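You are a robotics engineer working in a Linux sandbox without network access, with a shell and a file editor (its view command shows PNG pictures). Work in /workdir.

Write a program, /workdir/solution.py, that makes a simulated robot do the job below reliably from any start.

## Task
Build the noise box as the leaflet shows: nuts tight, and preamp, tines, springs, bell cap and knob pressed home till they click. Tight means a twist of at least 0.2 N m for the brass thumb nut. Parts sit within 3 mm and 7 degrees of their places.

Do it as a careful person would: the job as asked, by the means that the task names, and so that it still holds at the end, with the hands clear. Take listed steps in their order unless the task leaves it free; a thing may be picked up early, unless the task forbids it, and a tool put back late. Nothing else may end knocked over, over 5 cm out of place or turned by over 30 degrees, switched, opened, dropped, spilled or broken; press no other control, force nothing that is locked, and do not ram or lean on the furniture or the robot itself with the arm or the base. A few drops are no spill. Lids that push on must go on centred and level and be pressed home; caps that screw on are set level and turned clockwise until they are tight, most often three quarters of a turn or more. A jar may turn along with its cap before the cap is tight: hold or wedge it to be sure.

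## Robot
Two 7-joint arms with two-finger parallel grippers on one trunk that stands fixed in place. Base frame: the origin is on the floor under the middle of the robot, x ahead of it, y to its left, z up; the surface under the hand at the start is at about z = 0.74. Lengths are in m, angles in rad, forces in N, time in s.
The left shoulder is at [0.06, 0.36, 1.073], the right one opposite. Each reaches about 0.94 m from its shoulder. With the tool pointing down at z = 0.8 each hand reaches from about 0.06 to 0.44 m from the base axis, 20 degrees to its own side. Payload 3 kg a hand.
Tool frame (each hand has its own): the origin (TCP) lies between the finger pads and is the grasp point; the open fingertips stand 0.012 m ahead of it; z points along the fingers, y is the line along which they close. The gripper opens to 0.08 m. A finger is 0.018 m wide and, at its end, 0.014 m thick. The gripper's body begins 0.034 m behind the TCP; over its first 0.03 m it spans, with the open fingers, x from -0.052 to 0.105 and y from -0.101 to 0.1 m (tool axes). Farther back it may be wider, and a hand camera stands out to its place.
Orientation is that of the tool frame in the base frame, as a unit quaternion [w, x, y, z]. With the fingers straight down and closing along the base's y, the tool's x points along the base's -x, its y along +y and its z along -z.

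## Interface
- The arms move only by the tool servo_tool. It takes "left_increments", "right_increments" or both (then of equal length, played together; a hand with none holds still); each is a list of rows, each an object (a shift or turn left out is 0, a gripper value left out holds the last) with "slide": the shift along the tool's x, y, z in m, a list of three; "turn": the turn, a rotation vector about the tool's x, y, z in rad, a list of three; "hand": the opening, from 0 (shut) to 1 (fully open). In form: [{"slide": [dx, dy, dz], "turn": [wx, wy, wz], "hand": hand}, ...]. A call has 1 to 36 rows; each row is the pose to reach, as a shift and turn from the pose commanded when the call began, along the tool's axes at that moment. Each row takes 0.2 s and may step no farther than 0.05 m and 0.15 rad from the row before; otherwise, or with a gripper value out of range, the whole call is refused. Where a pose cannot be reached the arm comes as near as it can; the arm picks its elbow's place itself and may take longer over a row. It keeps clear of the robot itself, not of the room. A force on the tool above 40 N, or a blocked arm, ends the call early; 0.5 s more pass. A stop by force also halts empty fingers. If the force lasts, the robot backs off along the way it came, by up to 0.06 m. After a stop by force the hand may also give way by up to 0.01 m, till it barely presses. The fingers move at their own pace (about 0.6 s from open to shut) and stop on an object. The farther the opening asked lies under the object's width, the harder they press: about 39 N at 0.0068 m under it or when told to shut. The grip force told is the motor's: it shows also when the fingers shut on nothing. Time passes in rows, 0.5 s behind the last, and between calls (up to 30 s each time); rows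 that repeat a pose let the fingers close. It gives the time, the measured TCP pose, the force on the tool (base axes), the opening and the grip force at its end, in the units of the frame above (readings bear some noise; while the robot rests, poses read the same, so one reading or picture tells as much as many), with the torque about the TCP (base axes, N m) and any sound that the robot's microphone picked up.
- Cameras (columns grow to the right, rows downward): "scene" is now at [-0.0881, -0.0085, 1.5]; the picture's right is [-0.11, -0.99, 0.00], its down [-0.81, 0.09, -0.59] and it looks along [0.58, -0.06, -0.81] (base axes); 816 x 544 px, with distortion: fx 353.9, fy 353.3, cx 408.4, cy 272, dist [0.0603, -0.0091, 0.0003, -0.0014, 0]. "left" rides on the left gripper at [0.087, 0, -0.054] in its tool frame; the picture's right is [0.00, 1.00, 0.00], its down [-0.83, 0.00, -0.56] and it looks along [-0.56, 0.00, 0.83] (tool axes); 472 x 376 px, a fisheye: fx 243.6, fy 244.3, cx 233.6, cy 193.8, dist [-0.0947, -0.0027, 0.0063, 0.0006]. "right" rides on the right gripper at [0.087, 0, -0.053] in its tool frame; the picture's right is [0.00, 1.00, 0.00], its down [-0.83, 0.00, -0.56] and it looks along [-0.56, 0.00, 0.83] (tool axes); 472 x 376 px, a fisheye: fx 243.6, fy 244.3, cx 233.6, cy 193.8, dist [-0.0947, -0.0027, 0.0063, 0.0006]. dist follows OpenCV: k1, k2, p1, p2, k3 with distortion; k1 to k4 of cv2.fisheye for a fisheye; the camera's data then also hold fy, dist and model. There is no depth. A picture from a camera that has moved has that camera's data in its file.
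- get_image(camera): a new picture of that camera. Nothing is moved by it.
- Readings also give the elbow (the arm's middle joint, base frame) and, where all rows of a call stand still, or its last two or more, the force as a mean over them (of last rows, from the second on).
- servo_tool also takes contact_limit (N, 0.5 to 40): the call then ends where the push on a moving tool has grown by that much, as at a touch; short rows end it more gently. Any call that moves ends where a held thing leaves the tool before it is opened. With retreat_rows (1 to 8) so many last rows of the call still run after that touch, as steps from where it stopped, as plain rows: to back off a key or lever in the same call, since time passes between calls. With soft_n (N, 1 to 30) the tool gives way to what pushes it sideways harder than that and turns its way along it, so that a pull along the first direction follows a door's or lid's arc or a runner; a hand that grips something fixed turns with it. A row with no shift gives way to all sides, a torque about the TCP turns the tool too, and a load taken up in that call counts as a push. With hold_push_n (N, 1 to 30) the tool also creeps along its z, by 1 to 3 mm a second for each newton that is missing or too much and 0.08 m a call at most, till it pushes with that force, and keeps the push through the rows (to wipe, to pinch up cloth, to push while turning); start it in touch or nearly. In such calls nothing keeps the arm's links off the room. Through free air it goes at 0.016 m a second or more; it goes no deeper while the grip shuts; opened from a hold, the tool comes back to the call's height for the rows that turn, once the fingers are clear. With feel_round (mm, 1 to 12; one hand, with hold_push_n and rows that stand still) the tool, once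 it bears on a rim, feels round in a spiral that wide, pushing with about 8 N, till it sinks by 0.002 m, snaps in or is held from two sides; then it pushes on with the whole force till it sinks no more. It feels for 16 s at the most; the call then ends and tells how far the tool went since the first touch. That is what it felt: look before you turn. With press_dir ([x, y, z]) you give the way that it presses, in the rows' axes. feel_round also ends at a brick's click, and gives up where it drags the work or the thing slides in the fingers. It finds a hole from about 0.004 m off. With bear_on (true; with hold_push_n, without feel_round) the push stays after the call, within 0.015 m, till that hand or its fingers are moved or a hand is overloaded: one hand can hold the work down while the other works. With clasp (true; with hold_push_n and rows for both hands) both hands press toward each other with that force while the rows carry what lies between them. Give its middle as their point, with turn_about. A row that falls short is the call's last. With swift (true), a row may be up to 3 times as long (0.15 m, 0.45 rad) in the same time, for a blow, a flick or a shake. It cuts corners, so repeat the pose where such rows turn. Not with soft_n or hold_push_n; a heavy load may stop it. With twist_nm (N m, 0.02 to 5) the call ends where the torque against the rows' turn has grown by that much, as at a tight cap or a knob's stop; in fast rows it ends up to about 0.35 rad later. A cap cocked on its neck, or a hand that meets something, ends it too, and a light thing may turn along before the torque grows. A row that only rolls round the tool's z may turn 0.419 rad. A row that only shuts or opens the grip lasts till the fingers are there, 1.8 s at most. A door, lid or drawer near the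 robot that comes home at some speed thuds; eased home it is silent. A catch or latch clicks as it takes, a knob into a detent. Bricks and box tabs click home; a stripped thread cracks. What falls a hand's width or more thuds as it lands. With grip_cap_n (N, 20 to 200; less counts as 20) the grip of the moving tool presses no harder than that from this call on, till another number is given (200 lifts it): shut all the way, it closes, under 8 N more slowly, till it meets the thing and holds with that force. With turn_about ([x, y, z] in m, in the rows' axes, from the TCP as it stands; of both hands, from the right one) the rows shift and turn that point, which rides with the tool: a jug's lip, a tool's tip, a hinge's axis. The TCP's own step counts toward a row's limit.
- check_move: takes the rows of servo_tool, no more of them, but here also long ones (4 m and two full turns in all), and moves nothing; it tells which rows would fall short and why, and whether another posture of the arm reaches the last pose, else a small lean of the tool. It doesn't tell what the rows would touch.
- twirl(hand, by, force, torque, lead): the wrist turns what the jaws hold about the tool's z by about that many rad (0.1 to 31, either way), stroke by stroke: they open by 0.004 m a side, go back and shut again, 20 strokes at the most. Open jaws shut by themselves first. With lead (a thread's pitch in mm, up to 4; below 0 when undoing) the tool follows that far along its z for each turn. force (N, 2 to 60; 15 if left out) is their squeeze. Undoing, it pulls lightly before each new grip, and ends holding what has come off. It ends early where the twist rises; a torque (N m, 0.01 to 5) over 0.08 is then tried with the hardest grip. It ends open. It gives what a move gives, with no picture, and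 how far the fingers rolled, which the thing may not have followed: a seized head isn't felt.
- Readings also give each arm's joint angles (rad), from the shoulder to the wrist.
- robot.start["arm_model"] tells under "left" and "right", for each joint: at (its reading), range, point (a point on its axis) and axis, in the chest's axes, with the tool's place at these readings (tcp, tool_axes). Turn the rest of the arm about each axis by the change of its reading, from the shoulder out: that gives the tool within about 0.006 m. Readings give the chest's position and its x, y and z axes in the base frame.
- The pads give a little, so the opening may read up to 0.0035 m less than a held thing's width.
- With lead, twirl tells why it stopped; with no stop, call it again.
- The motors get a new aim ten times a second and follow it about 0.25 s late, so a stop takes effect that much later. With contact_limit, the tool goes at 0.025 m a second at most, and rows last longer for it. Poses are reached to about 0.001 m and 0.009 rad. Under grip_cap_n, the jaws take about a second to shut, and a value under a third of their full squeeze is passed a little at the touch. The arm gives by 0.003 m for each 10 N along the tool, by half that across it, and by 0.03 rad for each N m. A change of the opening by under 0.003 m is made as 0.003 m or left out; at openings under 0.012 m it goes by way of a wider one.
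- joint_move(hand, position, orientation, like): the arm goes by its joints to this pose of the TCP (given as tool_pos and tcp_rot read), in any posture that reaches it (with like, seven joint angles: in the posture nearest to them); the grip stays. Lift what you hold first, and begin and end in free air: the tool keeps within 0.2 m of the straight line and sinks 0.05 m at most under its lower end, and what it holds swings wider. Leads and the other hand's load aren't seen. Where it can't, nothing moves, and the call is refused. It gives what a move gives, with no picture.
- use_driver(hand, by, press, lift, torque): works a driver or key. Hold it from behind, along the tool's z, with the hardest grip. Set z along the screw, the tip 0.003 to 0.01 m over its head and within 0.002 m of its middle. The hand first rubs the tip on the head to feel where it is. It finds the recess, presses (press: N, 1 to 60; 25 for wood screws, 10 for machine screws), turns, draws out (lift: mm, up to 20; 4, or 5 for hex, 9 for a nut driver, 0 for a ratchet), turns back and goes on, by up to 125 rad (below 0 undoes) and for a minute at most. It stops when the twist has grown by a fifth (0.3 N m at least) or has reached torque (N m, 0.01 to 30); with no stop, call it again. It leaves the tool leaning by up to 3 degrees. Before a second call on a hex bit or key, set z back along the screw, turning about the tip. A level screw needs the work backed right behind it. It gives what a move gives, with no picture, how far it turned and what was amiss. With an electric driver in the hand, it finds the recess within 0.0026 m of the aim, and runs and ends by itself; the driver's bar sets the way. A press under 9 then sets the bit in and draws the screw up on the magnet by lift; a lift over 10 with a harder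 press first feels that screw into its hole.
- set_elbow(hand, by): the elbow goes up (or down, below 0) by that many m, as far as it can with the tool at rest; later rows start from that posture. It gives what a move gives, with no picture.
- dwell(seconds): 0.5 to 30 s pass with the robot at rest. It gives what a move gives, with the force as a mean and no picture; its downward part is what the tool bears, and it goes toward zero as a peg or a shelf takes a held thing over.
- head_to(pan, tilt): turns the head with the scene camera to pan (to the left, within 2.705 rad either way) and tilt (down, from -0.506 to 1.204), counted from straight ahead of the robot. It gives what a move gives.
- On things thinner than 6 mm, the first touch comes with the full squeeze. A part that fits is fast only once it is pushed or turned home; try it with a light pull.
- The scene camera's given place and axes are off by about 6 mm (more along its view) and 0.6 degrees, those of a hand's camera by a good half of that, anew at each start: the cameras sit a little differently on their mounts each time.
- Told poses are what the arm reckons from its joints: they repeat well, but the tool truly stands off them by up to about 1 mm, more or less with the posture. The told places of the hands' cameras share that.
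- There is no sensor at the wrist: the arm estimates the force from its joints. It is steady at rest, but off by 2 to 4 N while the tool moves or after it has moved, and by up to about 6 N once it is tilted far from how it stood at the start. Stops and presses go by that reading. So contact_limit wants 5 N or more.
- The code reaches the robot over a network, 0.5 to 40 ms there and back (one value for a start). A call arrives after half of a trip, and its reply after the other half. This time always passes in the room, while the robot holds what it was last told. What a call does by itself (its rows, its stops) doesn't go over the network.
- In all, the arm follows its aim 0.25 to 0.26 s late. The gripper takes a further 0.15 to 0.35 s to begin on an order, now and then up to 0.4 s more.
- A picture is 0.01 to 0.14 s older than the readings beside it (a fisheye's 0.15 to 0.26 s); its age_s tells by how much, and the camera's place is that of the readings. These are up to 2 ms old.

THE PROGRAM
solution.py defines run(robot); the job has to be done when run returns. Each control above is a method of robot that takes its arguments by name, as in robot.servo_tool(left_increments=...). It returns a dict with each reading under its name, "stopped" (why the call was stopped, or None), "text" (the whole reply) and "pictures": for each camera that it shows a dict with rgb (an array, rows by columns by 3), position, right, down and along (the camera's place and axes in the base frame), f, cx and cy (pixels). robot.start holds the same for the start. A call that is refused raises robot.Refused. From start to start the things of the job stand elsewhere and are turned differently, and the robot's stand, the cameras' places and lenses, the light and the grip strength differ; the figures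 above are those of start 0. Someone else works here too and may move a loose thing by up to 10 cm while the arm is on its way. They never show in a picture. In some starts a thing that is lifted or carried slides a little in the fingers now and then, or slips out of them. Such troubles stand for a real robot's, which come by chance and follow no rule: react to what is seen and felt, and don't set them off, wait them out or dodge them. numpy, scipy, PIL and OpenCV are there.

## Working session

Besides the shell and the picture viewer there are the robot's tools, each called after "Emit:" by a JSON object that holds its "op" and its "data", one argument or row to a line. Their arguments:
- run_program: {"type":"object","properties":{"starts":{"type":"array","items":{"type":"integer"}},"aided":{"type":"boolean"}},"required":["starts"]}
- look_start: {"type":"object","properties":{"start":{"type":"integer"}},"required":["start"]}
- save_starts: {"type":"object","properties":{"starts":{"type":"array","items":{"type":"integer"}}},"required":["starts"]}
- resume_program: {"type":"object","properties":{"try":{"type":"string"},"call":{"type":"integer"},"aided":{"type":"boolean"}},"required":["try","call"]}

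Start 0 reads:
clock: 0.0
left_tool_pos: [0.4785, -0.0805, 1.0248]
left_tcp_rot: [0.0, -0.001, 1.0, 0.0]
left_contact_force: [0.0, 0.0, 0.0]
left_torque: [0.0, 0.0, 0.0]
left_opening: 0.0801
left_gripper_force: 0.0
left_joint angles: [0.757, 0.22, 0.058, 1.902, -0.014, 1.018, 0.822]
left_elbow: [0.1651, 0.254, 1.3629]
right_tool_pos: [0.3809, -0.4909, 1.012]
right_tcp_rot: [-0.001, 0.0, 1.0, 0.0]
right_contact_force: [0.0, 0.0, 0.0]
right_torque: [0.0, 0.0, 0.0]
right_opening: 0.0801
right_gripper_force: 0.0
right_joint angles: [-0.382, -0.559, -0.005, 2.777, -0.003, 0.925, -0.386]
right_elbow: [-0.0299, -0.3239, 1.3851]
chest position: [0.0001, -0.0001, 1.0731]
chest axes: [[1.0, 0.0004, 0.0], [-0.0004, 1.0, 0.0], [0.0, 0.0, 1.0]]
head pan, tilt: [-0.11, 0.944]
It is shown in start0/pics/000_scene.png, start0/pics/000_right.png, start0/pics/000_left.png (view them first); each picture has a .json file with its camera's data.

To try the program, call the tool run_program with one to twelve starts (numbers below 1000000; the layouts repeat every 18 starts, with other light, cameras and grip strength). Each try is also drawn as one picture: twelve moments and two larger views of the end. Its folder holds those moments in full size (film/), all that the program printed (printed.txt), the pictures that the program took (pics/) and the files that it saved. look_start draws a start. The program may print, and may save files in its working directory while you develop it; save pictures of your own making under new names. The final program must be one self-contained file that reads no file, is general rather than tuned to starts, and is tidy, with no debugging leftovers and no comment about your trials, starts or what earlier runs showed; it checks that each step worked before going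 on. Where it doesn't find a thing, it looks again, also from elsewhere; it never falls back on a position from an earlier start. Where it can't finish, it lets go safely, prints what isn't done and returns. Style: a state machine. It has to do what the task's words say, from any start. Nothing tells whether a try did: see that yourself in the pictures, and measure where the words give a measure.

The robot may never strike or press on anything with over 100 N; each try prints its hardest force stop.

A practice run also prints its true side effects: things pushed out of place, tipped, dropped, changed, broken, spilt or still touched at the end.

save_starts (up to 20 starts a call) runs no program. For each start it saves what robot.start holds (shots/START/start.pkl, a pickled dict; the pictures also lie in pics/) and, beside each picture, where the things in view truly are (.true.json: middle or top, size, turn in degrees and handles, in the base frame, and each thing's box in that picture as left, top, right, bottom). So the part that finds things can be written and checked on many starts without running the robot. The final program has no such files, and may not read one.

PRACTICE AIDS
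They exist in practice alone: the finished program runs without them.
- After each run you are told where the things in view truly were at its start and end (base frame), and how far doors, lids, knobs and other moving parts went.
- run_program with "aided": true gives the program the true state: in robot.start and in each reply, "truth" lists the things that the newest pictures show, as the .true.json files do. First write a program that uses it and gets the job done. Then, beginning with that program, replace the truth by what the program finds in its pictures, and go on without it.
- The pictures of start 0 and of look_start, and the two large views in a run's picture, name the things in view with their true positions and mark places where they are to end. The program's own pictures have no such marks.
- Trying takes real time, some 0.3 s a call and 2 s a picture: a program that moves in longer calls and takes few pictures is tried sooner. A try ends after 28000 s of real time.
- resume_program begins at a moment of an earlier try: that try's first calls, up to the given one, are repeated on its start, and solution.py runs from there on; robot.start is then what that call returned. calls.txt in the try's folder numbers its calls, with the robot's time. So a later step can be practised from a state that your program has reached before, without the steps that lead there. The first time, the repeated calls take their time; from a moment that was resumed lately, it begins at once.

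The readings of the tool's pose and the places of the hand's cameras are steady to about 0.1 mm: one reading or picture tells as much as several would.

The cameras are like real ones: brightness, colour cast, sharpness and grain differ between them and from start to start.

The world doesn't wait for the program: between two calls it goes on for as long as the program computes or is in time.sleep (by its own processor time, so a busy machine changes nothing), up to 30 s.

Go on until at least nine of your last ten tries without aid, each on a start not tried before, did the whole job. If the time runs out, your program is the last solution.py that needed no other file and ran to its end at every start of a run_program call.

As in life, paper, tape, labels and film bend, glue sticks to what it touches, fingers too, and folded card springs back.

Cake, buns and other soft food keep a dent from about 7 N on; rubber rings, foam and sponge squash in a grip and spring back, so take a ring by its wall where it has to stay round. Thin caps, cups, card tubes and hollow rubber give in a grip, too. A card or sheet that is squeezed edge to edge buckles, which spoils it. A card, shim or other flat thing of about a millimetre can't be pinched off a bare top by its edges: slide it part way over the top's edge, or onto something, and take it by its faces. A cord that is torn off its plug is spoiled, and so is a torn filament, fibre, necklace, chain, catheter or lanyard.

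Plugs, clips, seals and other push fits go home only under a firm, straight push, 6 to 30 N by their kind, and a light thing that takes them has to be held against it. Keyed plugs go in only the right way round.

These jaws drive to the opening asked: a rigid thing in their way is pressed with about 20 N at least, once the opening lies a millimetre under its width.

```bash
cd /workdir; ls -laR . | head -50; cat start0/pics/*.json; nproc; free -g; python3 -c "import cv2,scipy,numpy,sys;print(cv2.__version__,scipy.__version__,numpy.__version__,sys.version)"; pip list 2>/dev/null
```

```text
.:
total 16
drwxr-xr-x  4 agent agent 4096 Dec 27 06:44 .
drwxr-xr-x 22 root  root  4096 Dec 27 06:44 ..
drwxr-xr-x  2 agent agent 4096 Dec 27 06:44 pics
drwxr-xr-x  3 agent agent 4096 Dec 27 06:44 start0

./pics:
total 8
drwxr-xr-x 2 agent agent 4096 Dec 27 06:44 .
drwxr-xr-x 4 agent agent 4096 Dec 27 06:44 ..

./start0:
total 12
drwxr-xr-x 3 agent agent 4096 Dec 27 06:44 .
drwxr-xr-x 4 agent agent 4096 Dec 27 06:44 ..
drwxr-xr-x 2 agent agent 4096 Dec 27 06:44 pics

./start0/pics:
total 1192
drwxr-xr-x 2 agent agent   4096 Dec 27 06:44 .
drwxr-xr-x 3 agent agent   4096 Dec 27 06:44 ..
-rw-r--r-- 1 agent agent    275 Jan  1  1970 000_left.json
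-rw-r--r-- 1 agent agent 269789 Jan  1  1970 000_left.png
-rw-r--r-- 1 agent agent    270 Jan  1  1970 000_right.json
-rw-r--r-- 1 agent agent 230826 Jan  1  1970 000_right.png
-rw-r--r-- 1 agent agent    277 Jan  1  1970 000_scene.json
-rw-r--r-- 1 agent agent 693187 Jan  1  1970 000_scene.png
{"position": [0.3918, -0.0809, 1.0783], "right": [-0.0013, 1.0, -0.0012], "down": [0.8273, 0.0017, 0.5618], "along": [0.5618, -0.0002, -0.8273], "f": 243.6, "cx": 233.6, "cy": 193.8, "fy": 244.3, "dist": [-0.0947, -0.0027, 0.0063, 0.0006], "model": "fisheye", "age_s": 0.175}{"position": [0.294, -0.4909, 1.0657], "right": [0.0002, 1.0, -0.0009], "down": [0.828, 0.0004, 0.5608], "along": [0.5608, -0.0008, -0.828], "f": 243.6, "cx": 233.6, "cy": 193.8, "fy": 244.3, "dist": [-0.0947, -0.0027, 0.0063, 0.0006], "model": "fisheye", "age_s": 0.22}{"position": [-0.0881, -0.0085, 1.5], "right": [-0.1101, -0.9939, 0.0], "down": [-0.8052, 0.0892, -0.5862], "along": [0.5827, -0.0646, -0.8102], "f": 353.9, "cx": 408.4, "cy": 272.0, "fy": 353.3, "dist": [0.0603, -0.0091, 0.0003, -0.0014, 0], "model": "radial", "age_s": 0.033}2
               total        used        free      shared  buff/cache   available
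Mem:               3           0           3           0           0           3
Swap:              0           0           0
4.12.0 1.16.1 2.3.5 3.13.15 (main, Aug  5 2026, 12:25:43) [GCC 15.3.0]
```

View /workdir/start0/pics/000_scene.png

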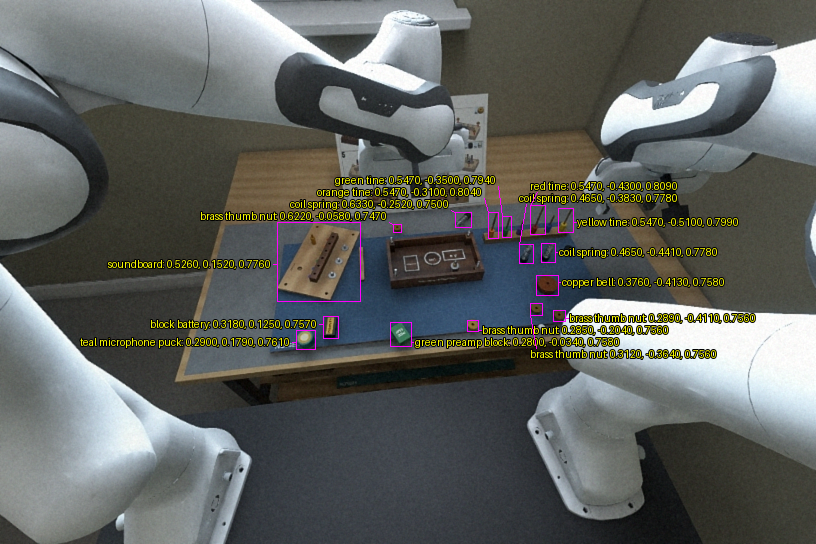

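View /workdir/start0/pics/000_left.png

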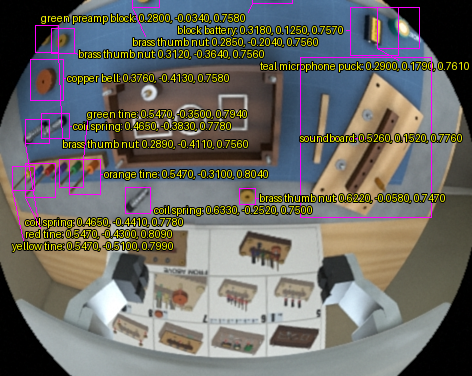

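View /workdir/start0/pics/000_right.png

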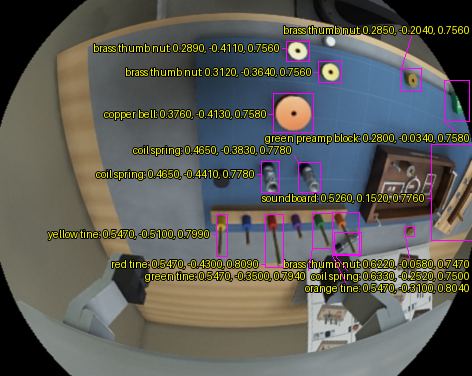

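Emit:
{"op": "save_starts", "data": {
  "starts": [0,1,2,3,4,5,6,7,8,9,10,11,12,13,14,15,16,17]
}}

```text
shots/0: start.pkl, pics/000_scene.true.json, pics/000_right.true.json, pics/000_left.true.json
shots/1: start.pkl, pics/000_scene.true.json, pics/000_right.true.json, pics/000_left.true.json
shots/2: start.pkl, pics/000_scene.true.json, pics/000_right.true.json, pics/000_left.true.json
shots/3: start.pkl, pics/000_scene.true.json, pics/000_right.true.json, pics/000_left.true.json
shots/4: start.pkl, pics/000_scene.true.json, pics/000_right.true.json, pics/000_left.true.json
shots/5: start.pkl, pics/000_scene.true.json, pics/000_right.true.json, pics/000_left.true.json
shots/6: start.pkl, pics/000_scene.true.json, pics/000_right.true.json, pics/000_left.true.json
shots/7: start.pkl, pics/000_scene.true.json, pics/000_right.true.json, pics/000_left.true.json
shots/8: start.pkl, pics/000_scene.true.json, pics/000_right.true.json, pics/000_left.true.json
shots/9: start.pkl, pics/000_scene.true.json, pics/000_right.true.json, pics/000_left.true.json
shots/10: start.pkl, pics/000_scene.true.json, pics/000_right.true.json, pics/000_left.true.json
shots/11: start.pkl, pics/000_scene.true.json, pics/000_right.true.json, pics/000_left.true.json
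shots/12: start.pkl, pics/000_scene.true.json, pics/000_right.true.json, pics/000_left.true.json
shots/13: start.pkl, pics/000_scene.true.json, pics/000_right.true.json, pics/000_left.true.json
shots/14: start.pkl, pics/000_scene.true.json, pics/000_right.true.json, pics/000_left.true.json
shots/15: start.pkl, pics/000_scene.true.json, pics/000_right.true.json, pics/000_left.true.json
shots/16: start.pkl, pics/000_scene.true.json, pics/000_right.true.json, pics/000_left.true.json
shots/17: start.pkl, pics/000_scene.true.json, pics/000_right.true.json, pics/000_left.true.json
```

```bash
cd /workdir; ls -R shots/0; cat shots/0/pics/000_scene.true.json; echo; cat shots/0/pics/000_left.true.json; echo; python3 -c "
import pickle
s=pickle.load(open('shots/0/start.pkl','rb'))
for k,v in s.items():
    if k=='pictures':
        for c,p in v.items(): print(c,{a:(b if a!='rgb' else b.shape) for a,b in p.items()})
    else: print(k,repr(v))
"
```

```text
shots/0:
pics
start.pkl

shots/0/pics:
000_left.json
000_left.png
000_left.true.json
000_right.json
000_right.png
000_right.true.json
000_scene.json
000_scene.png
000_scene.true.json
{"time_s": 0.0, "things": [{"name": "teal microphone puck", "centre": [0.29, 0.179, 0.761], "size": [0.036, 0.036, 0.024], "yaw": 25.0, "tilt": 0, "foot_top_z": [0.749, 0.773], "box": [296, 330, 315, 349]}, {"name": "block battery", "centre": [0.318, 0.125, 0.757], "size": [0.05, 0.026, 0.017], "yaw": -5.0, "tilt": 0, "foot_top_z": [0.749, 0.766], "box": [323, 316, 338, 338]}, {"name": "soundboard", "centre": [0.526, 0.152, 0.776], "size": [0.236, 0.136, 0.043], "yaw": 161.0, "tilt": 3, "foot_top_z": [0.749, 0.803], "box": [277, 222, 360, 301]}, {"name": "copper bell", "centre": [0.376, -0.413, 0.758], "size": [0.048, 0.048, 0.018], "yaw": 14.0, "tilt":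 0, "foot_top_z": [0.749, 0.767], "box": [536, 275, 558, 295]}, {"name": "green preamp block", "centre": [0.28, -0.034, 0.758], "size": [0.03, 0.044, 0.019], "yaw": 116.0, "tilt": 0, "foot_top_z": [0.749, 0.768], "box": [390, 322, 411, 346]}, {"name": "brass thumb nut", "centre": [0.285, -0.204, 0.756], "size": [0.025, 0.025, 0.014], "yaw": -92.0, "tilt": 0, "foot_top_z": [0.749, 0.763], "box": [467, 320, 478, 331]}, {"name": "brass thumb nut", "centre": [0.622, -0.058, 0.747], "size": [0.025, 0.025, 0.014], "yaw": 118.0, "tilt": 0, "foot_top_z": [0.74, 0.754], "box": [393, 224, 401, 232]}, {"name": "brass thumb nut", "centre": [0.289, -0.411, 0.756], "size": [0.025, 0.025, 0.014], "yaw": 64.0, "tilt": 0, "foot_top_z": [0.749, 0.763], "box": [553, 310, 565, 321]}, {"name": "brass thumb nut", "centre": [0.312, -0.364, 0.756], "size": [0.025, 0.025, 0.014], "yaw": -102.0, "tilt": 0, "foot_top_z": [0.749, 0.763], "box": [530, 303, 542, 315]}, {"name": "coil spring", "centre": [0.633, -0.252, 0.75], "size": [0.02, 0.02, 0.059], "yaw": 131.0, "tilt": 92, "foot_top_z": [0.739, 0.76], "box": [455, 212, 471, 227]}, {"name": "coil spring", "centre": [0.465, -0.383, 0.778], "size": [0.02, 0.02, 0.059], "yaw": -89.0, "tilt": 0, "foot_top_z": [0.749, 0.808], "box": [519, 244, 533, 263]}, {"name": "coil spring", "centre": [0.465, -0.441, 0.778], "size": [0.02, 0.02, 0.059], "yaw": -89.0, "tilt": 0, "foot_top_z": [0.749, 0.808], "box": [541, 243, 555, 262]}, {"name": "red tine", "centre": [0.547, -0.43, 0.809], "size": [0.015, 0.015, 0.115], "yaw": -95.0, "tilt": 0, "foot_top_z": [0.752, 0.867], "box": [530, 205, 545, 234]}, {"name": "orange tine", "centre": [0.547, -0.31, 0.804], "size": [0.015, 0.015, 0.105], "yaw": -92.0, "tilt": 0, "foot_top_z": [0.752, 0.857], "box": [488, 212, 498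, 238]}, {"name": "yellow tine", "centre": [0.547, -0.51, 0.799], "size": [0.015, 0.015, 0.095], "yaw": -89.0, "tilt": 0, "foot_top_z": [0.752, 0.847], "box": [558, 208, 573, 232]}, {"name": "green tine", "centre": [0.547, -0.35, 0.794], "size": [0.015, 0.015, 0.085], "yaw": -94.0, "tilt": 0, "foot_top_z": [0.752, 0.837], "box": [502, 216, 511, 237]}]}
{"time_s": 0.0, "things": [{"name": "teal microphone puck", "centre": [0.29, 0.179, 0.761], "size": [0.036, 0.036, 0.024], "yaw": 25.0, "tilt": 0, "foot_top_z": [0.749, 0.773], "box": [377, 7, 419, 48]}, {"name": "block battery", "centre": [0.318, 0.125, 0.757], "size": [0.05, 0.026, 0.017], "yaw": -5.0, "tilt": 0, "foot_top_z": [0.749, 0.766], "box": [350, 7, 398, 55]}, {"name": "soundboard", "centre": [0.526, 0.152, 0.776], "size": [0.236, 0.136, 0.043], "yaw": 161.0, "tilt": 3, "foot_top_z": [0.749, 0.803], "box": [300, 57, 431, 217]}, {"name": "copper bell", "centre": [0.376, -0.413, 0.758], "size": [0.048, 0.048, 0.018], "yaw": 14.0, "tilt": 0, "foot_top_z": [0.749, 0.767], "box": [30, 59, 63, 100]}, {"name": "green preamp block", "centre": [0.28, -0.034, 0.758], "size": [0.03, 0.044, 0.019], "yaw": 116.0, "tilt": 0, "foot_top_z": [0.749, 0.768], "box": [252, -32, 292, 3]}, {"name": "brass thumb nut", "centre": [0.285, -0.204, 0.756], "size": [0.025, 0.025, 0.014], "yaw": -92.0, "tilt": 0, "foot_top_z": [0.749, 0.763], "box": [132, -15, 159, 7]}, {"name": "brass thumb nut", "centre": [0.622, -0.058, 0.747], "size": [0.025, 0.025, 0.014], "yaw": 118.0, "tilt": 0, "foot_top_z": [0.74, 0.754], "box": [239, 188, 255, 204]}, {"name": "brass thumb nut", "centre": [0.289, -0.411, 0.756], "size": [0.025, 0.025, 0.014], "yaw": 64.0, "tilt": 0, "foot_top_z": [0.749, 0.763], "box": [35, 25, 58, 52]}, {"name": "brass thumb nut",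 "centre": [0.312, -0.364, 0.756], "size": [0.025, 0.025, 0.014], "yaw": -102.0, "tilt": 0, "foot_top_z": [0.749, 0.763], "box": [51, 28, 74, 53]}, {"name": "coil spring", "centre": [0.633, -0.252, 0.75], "size": [0.02, 0.02, 0.059], "yaw": 131.0, "tilt": 92, "foot_top_z": [0.739, 0.76], "box": [125, 187, 150, 213]}, {"name": "coil spring", "centre": [0.465, -0.383, 0.778], "size": [0.02, 0.02, 0.059], "yaw": -89.0, "tilt": 0, "foot_top_z": [0.749, 0.808], "box": [41, 113, 69, 138]}, {"name": "coil spring", "centre": [0.465, -0.441, 0.778], "size": [0.02, 0.02, 0.059], "yaw": -89.0, "tilt": 0, "foot_top_z": [0.749, 0.808], "box": [25, 119, 49, 143]}, {"name": "red tine", "centre": [0.547, -0.43, 0.809], "size": [0.015, 0.015, 0.115], "yaw": -95.0, "tilt": 0, "foot_top_z": [0.752, 0.867], "box": [25, 163, 55, 197]}, {"name": "orange tine", "centre": [0.547, -0.31, 0.804], "size": [0.015, 0.015, 0.105], "yaw": -92.0, "tilt": 0, "foot_top_z": [0.752, 0.857], "box": [69, 159, 100, 194]}, {"name": "yellow tine", "centre": [0.547, -0.51, 0.799], "size": [0.015, 0.015, 0.095], "yaw": -89.0, "tilt": 0, "foot_top_z": [0.752, 0.847], "box": [12, 166, 34, 190]}, {"name": "green tine", "centre": [0.547, -0.35, 0.794], "size": [0.015, 0.015, 0.085], "yaw": -94.0, "tilt": 0, "foot_top_z": [0.752, 0.837], "box": [59, 159, 83, 187]}]}
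stopped None
text 'clock: 0.0\nleft_tool_pos: [0.4785, -0.0805, 1.0248]\nleft_tcp_rot: [0.0, -0.001, 1.0, 0.0]\nleft_contact_force: [0.0, 0.0, 0.0]\nleft_torque: [0.0, 0.0, 0.0]\nleft_opening: 0.0801\nleft_gripper_force: 0.0\nleft_joint angles: [0.757, 0.22, 0.058, 1.902, -0.014, 1.018, 0.822]\nleft_elbow: [0.1651, 0.254, 1.3629]\nright_tool_pos: [0.3809, -0.4909, 1.012]\nright_tcp_rot: [-0.001, 0.0, 1.0, 0.0]\nright_contact_force: [0.0, 0.0, 0.0]\nright_torque: [0.0, 0.0, 0.0]\nright_opening: 0.0801\nright_gripper_force: 0.0\nright_joint angles: [-0.382, -0.559, -0.005, 2.777, -0.003, 0.925, -0.386]\nright_elbow: [-0.0299, -0.3239, 1.3851]\nchest position: [0.0001, -0.0001, 1.0731]\nchest axes: [[1.0, 0.0004, 0.0], [-0.0004, 1.0, 0.0], [0.0, 0.0, 1.0]]\nhead pan, tilt: [-0.11, 0.944]'
clock 0.0
left_tool_pos [0.4785, -0.0805, 1.0248]
left_tcp_rot [0.0, -0.001, 1.0, 0.0]
left_contact_force [0.0, 0.0, 0.0]
left_torque [0.0, 0.0, 0.0]
left_opening 0.0801
left_gripper_force 0.0
left_joint angles [0.757, 0.22, 0.058, 1.902, -0.014, 1.018, 0.822]
left_elbow [0.1651, 0.254, 1.3629]
right_tool_pos [0.3809, -0.4909, 1.012]
right_tcp_rot [-0.001, 0.0, 1.0, 0.0]
right_contact_force [0.0, 0.0, 0.0]
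right_torque [0.0, 0.0, 0.0]
right_opening 0.0801
right_gripper_force 0.0
right_joint angles [-0.382, -0.559, -0.005, 2.777, -0.003, 0.925, -0.386]
right_elbow [-0.0299, -0.3239, 1.3851]
chest position [0.0001, -0.0001, 1.0731]
chest axes [[1.0, 0.0004, 0.0], [-0.0004, 1.0, 0.0], [0.0, 0.0, 1.0]]
head pan, tilt [-0.11, 0.944]
scene {'position': array([-0.0881, -0.0085,  1.5   ]), 'right': array([-0.1101, -0.9939,  0.    ]), 'down': array([-0.8052,  0.0892, -0.5862]), 'along': array([ 0.5827, -0.0646, -0.8102]), 'f': 353.9, 'cx': 408.4, 'cy': 272.0, 'fy': 353.3, 'dist': array([ 0.0603, -0.0091,  0.0003, -0.0014,  0.    ]), 'model': 'radial', 'age_s': 0.033, 'rgb': (544, 816, 3)}
right {'position': array([ 0.294 , -0.4909,  1.0657]), 'right': array([ 2.e-04,  1.e+00, -9.e-04]), 'down': array([8.280e-01, 4.000e-04, 5.608e-01]), 'along': array([ 5.608e-01, -8.000e-04, -8.280e-01]), 'f': 243.6, 'cx': 233.6, 'cy': 193.8, 'fy': 244.3, 'dist': array([-0.0947, -0.0027,  0.0063,  0.0006]), 'model': 'fisheye', 'age_s': 0.22, 'rgb': (376, 472, 3)}
left {'position': array([ 0.3918, -0.0809,  1.0783]), 'right': array([-0.0013,  1.    , -0.0012]), 'down': array([0.8273, 0.0017, 0.5618]), 'along': array([ 5.618e-01, -2.000e-04, -8.273e-01]), 'f': 243.6, 'cx': 233.6, 'cy': 193.8, 'fy': 244.3, 'dist': array([-0.0947, -0.0027,  0.0063,  0.0006]), 'model': 'fisheye', 'age_s': 0.175, 'rgb': (376, 472, 3)}
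arm_model {'left': {'at': [0.75747, 0.22078, 0.05707, 1.90311, -0.01414, 1.01823, 0.82222], 'range': [[-2.86234, 2.86234], [-1.72788, 1.72788], [-2.86234, 2.86234], [0.10472, 3.03687], [-2.86234, 2.86234], [-0.57596, 3.12414], [-3.64774, 2.07694]], 'point': [[0.06, 0.36, 0.0], [0.06, 0.36, 0.0], [0.1103, 0.3125, 0.3083], [0.1654, 0.2538, 0.2903], [0.4186, -0.0162, 0.1589], [0.4186, -0.0162, 0.1589], [0.4785, -0.0806, 0.0519]], 'axis': [[0.0, 0.0, -1.0], [0.6871, 0.7266, 0.0], [-0.1591, 0.1504, -0.9757], [0.7265, 0.6871, -0.0125], [-0.5801, 0.6229, 0.5249], [0.7316, 0.6817, -0.0005], [0.0004, 0.0003, 1.0]], 'slides': [False, False, False, False, False, False, False], 'tcp': [0.4785, -0.0807, -0.0481], 'tool_axes': [[-1.0, -0.0016, 0.0004], [-0.0016, 1.0, -0.0003], [-0.0004, -0.0003, -1.0]]}, 'right': {'at': [-0.38275, -0.55816, -0.00489, 2.77595, -0.00367, 0.92537, -0.38502], 'range': [[-2.86234, 2.86234], [-1.72788, 1.72788], [-2.86234, 2.86234], [0.10472, 3.03687], [-2.86234, 2.86234], [-0.57596, 3.12414], [-3.64774, 2.07694]], 'point': [[0.06, -0.36, 0.0], [0.06, -0.36, 0.0], [-0.0953, -0.2975, 0.268], [-0.0305, -0.324, 0.3117], [0.2995, -0.458, 0.1461], [0.2995, -0.458, 0.1461], [0.3809, -0.491, 0.039]], 'axis': [[0.0, 0.0, 1.0], [0.3735, 0.9276, 0.0], [-0.4913, 0.1978, 0.8482], [0.3773, 0.9261, 0.0026], [0.7395, -0.2996, -0.6028], [0.3753, 0.9269, -0.0003], [-0.0015, 0.0003, -1.0]], 'slides': [False, False, False, False, False, False, False], 'tcp': [0.3807, -0.4909, -0.061], 'tool_axes': [[-1.0, -0.0004, 0.0015], [-0.0004, 1.0, 0.0003], [-0.0015, 0.0003, -1.0]]}}
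```

Emit:
{"op": "look_start", "data": {
  "start": 1
}}

```text
clock: 0.0
left_tool_pos: [0.4091, -0.0314, 1.1046]
left_tcp_rot: [0.0, -0.001, 1.0, 0.0]
left_contact_force: [0.0, 0.0, 0.0]
left_torque: [0.0, 0.0, 0.0]
left_opening: 0.0801
left_gripper_force: 0.0
left_joint angles: [0.691, -0.094, 0.148, 2.089, 0.016, 1.145, 0.831]
left_elbow: [0.0921, 0.3181, 1.395]
right_tool_pos: [0.3959, -0.5429, 1.0248]
right_tcp_rot: [0.001, 0.0, 1.0, 0.0]
right_contact_force: [0.0, 0.0, 0.0]
right_torque: [0.0, 0.0, 0.0]
right_opening: 0.0801
right_gripper_force: 0.0
right_joint angles: [-0.543, -0.452, 0.042, 2.658, 0.024, 0.934, -0.518]
right_elbow: [0.0072, -0.3239, 1.393]
chest position: [0.0001, 0.0001, 1.0729]
chest axes: [[1.0, 0.0004, 0.0], [-0.0004, 1.0, 0.0], [0.0, 0.0, 1.0]]
head pan, tilt: [-0.209, 0.85]
pictures: runs/002_start1/pics/000_scene.png, runs/002_start1/pics/000_right.png, runs/002_start1/pics/000_left.png
```

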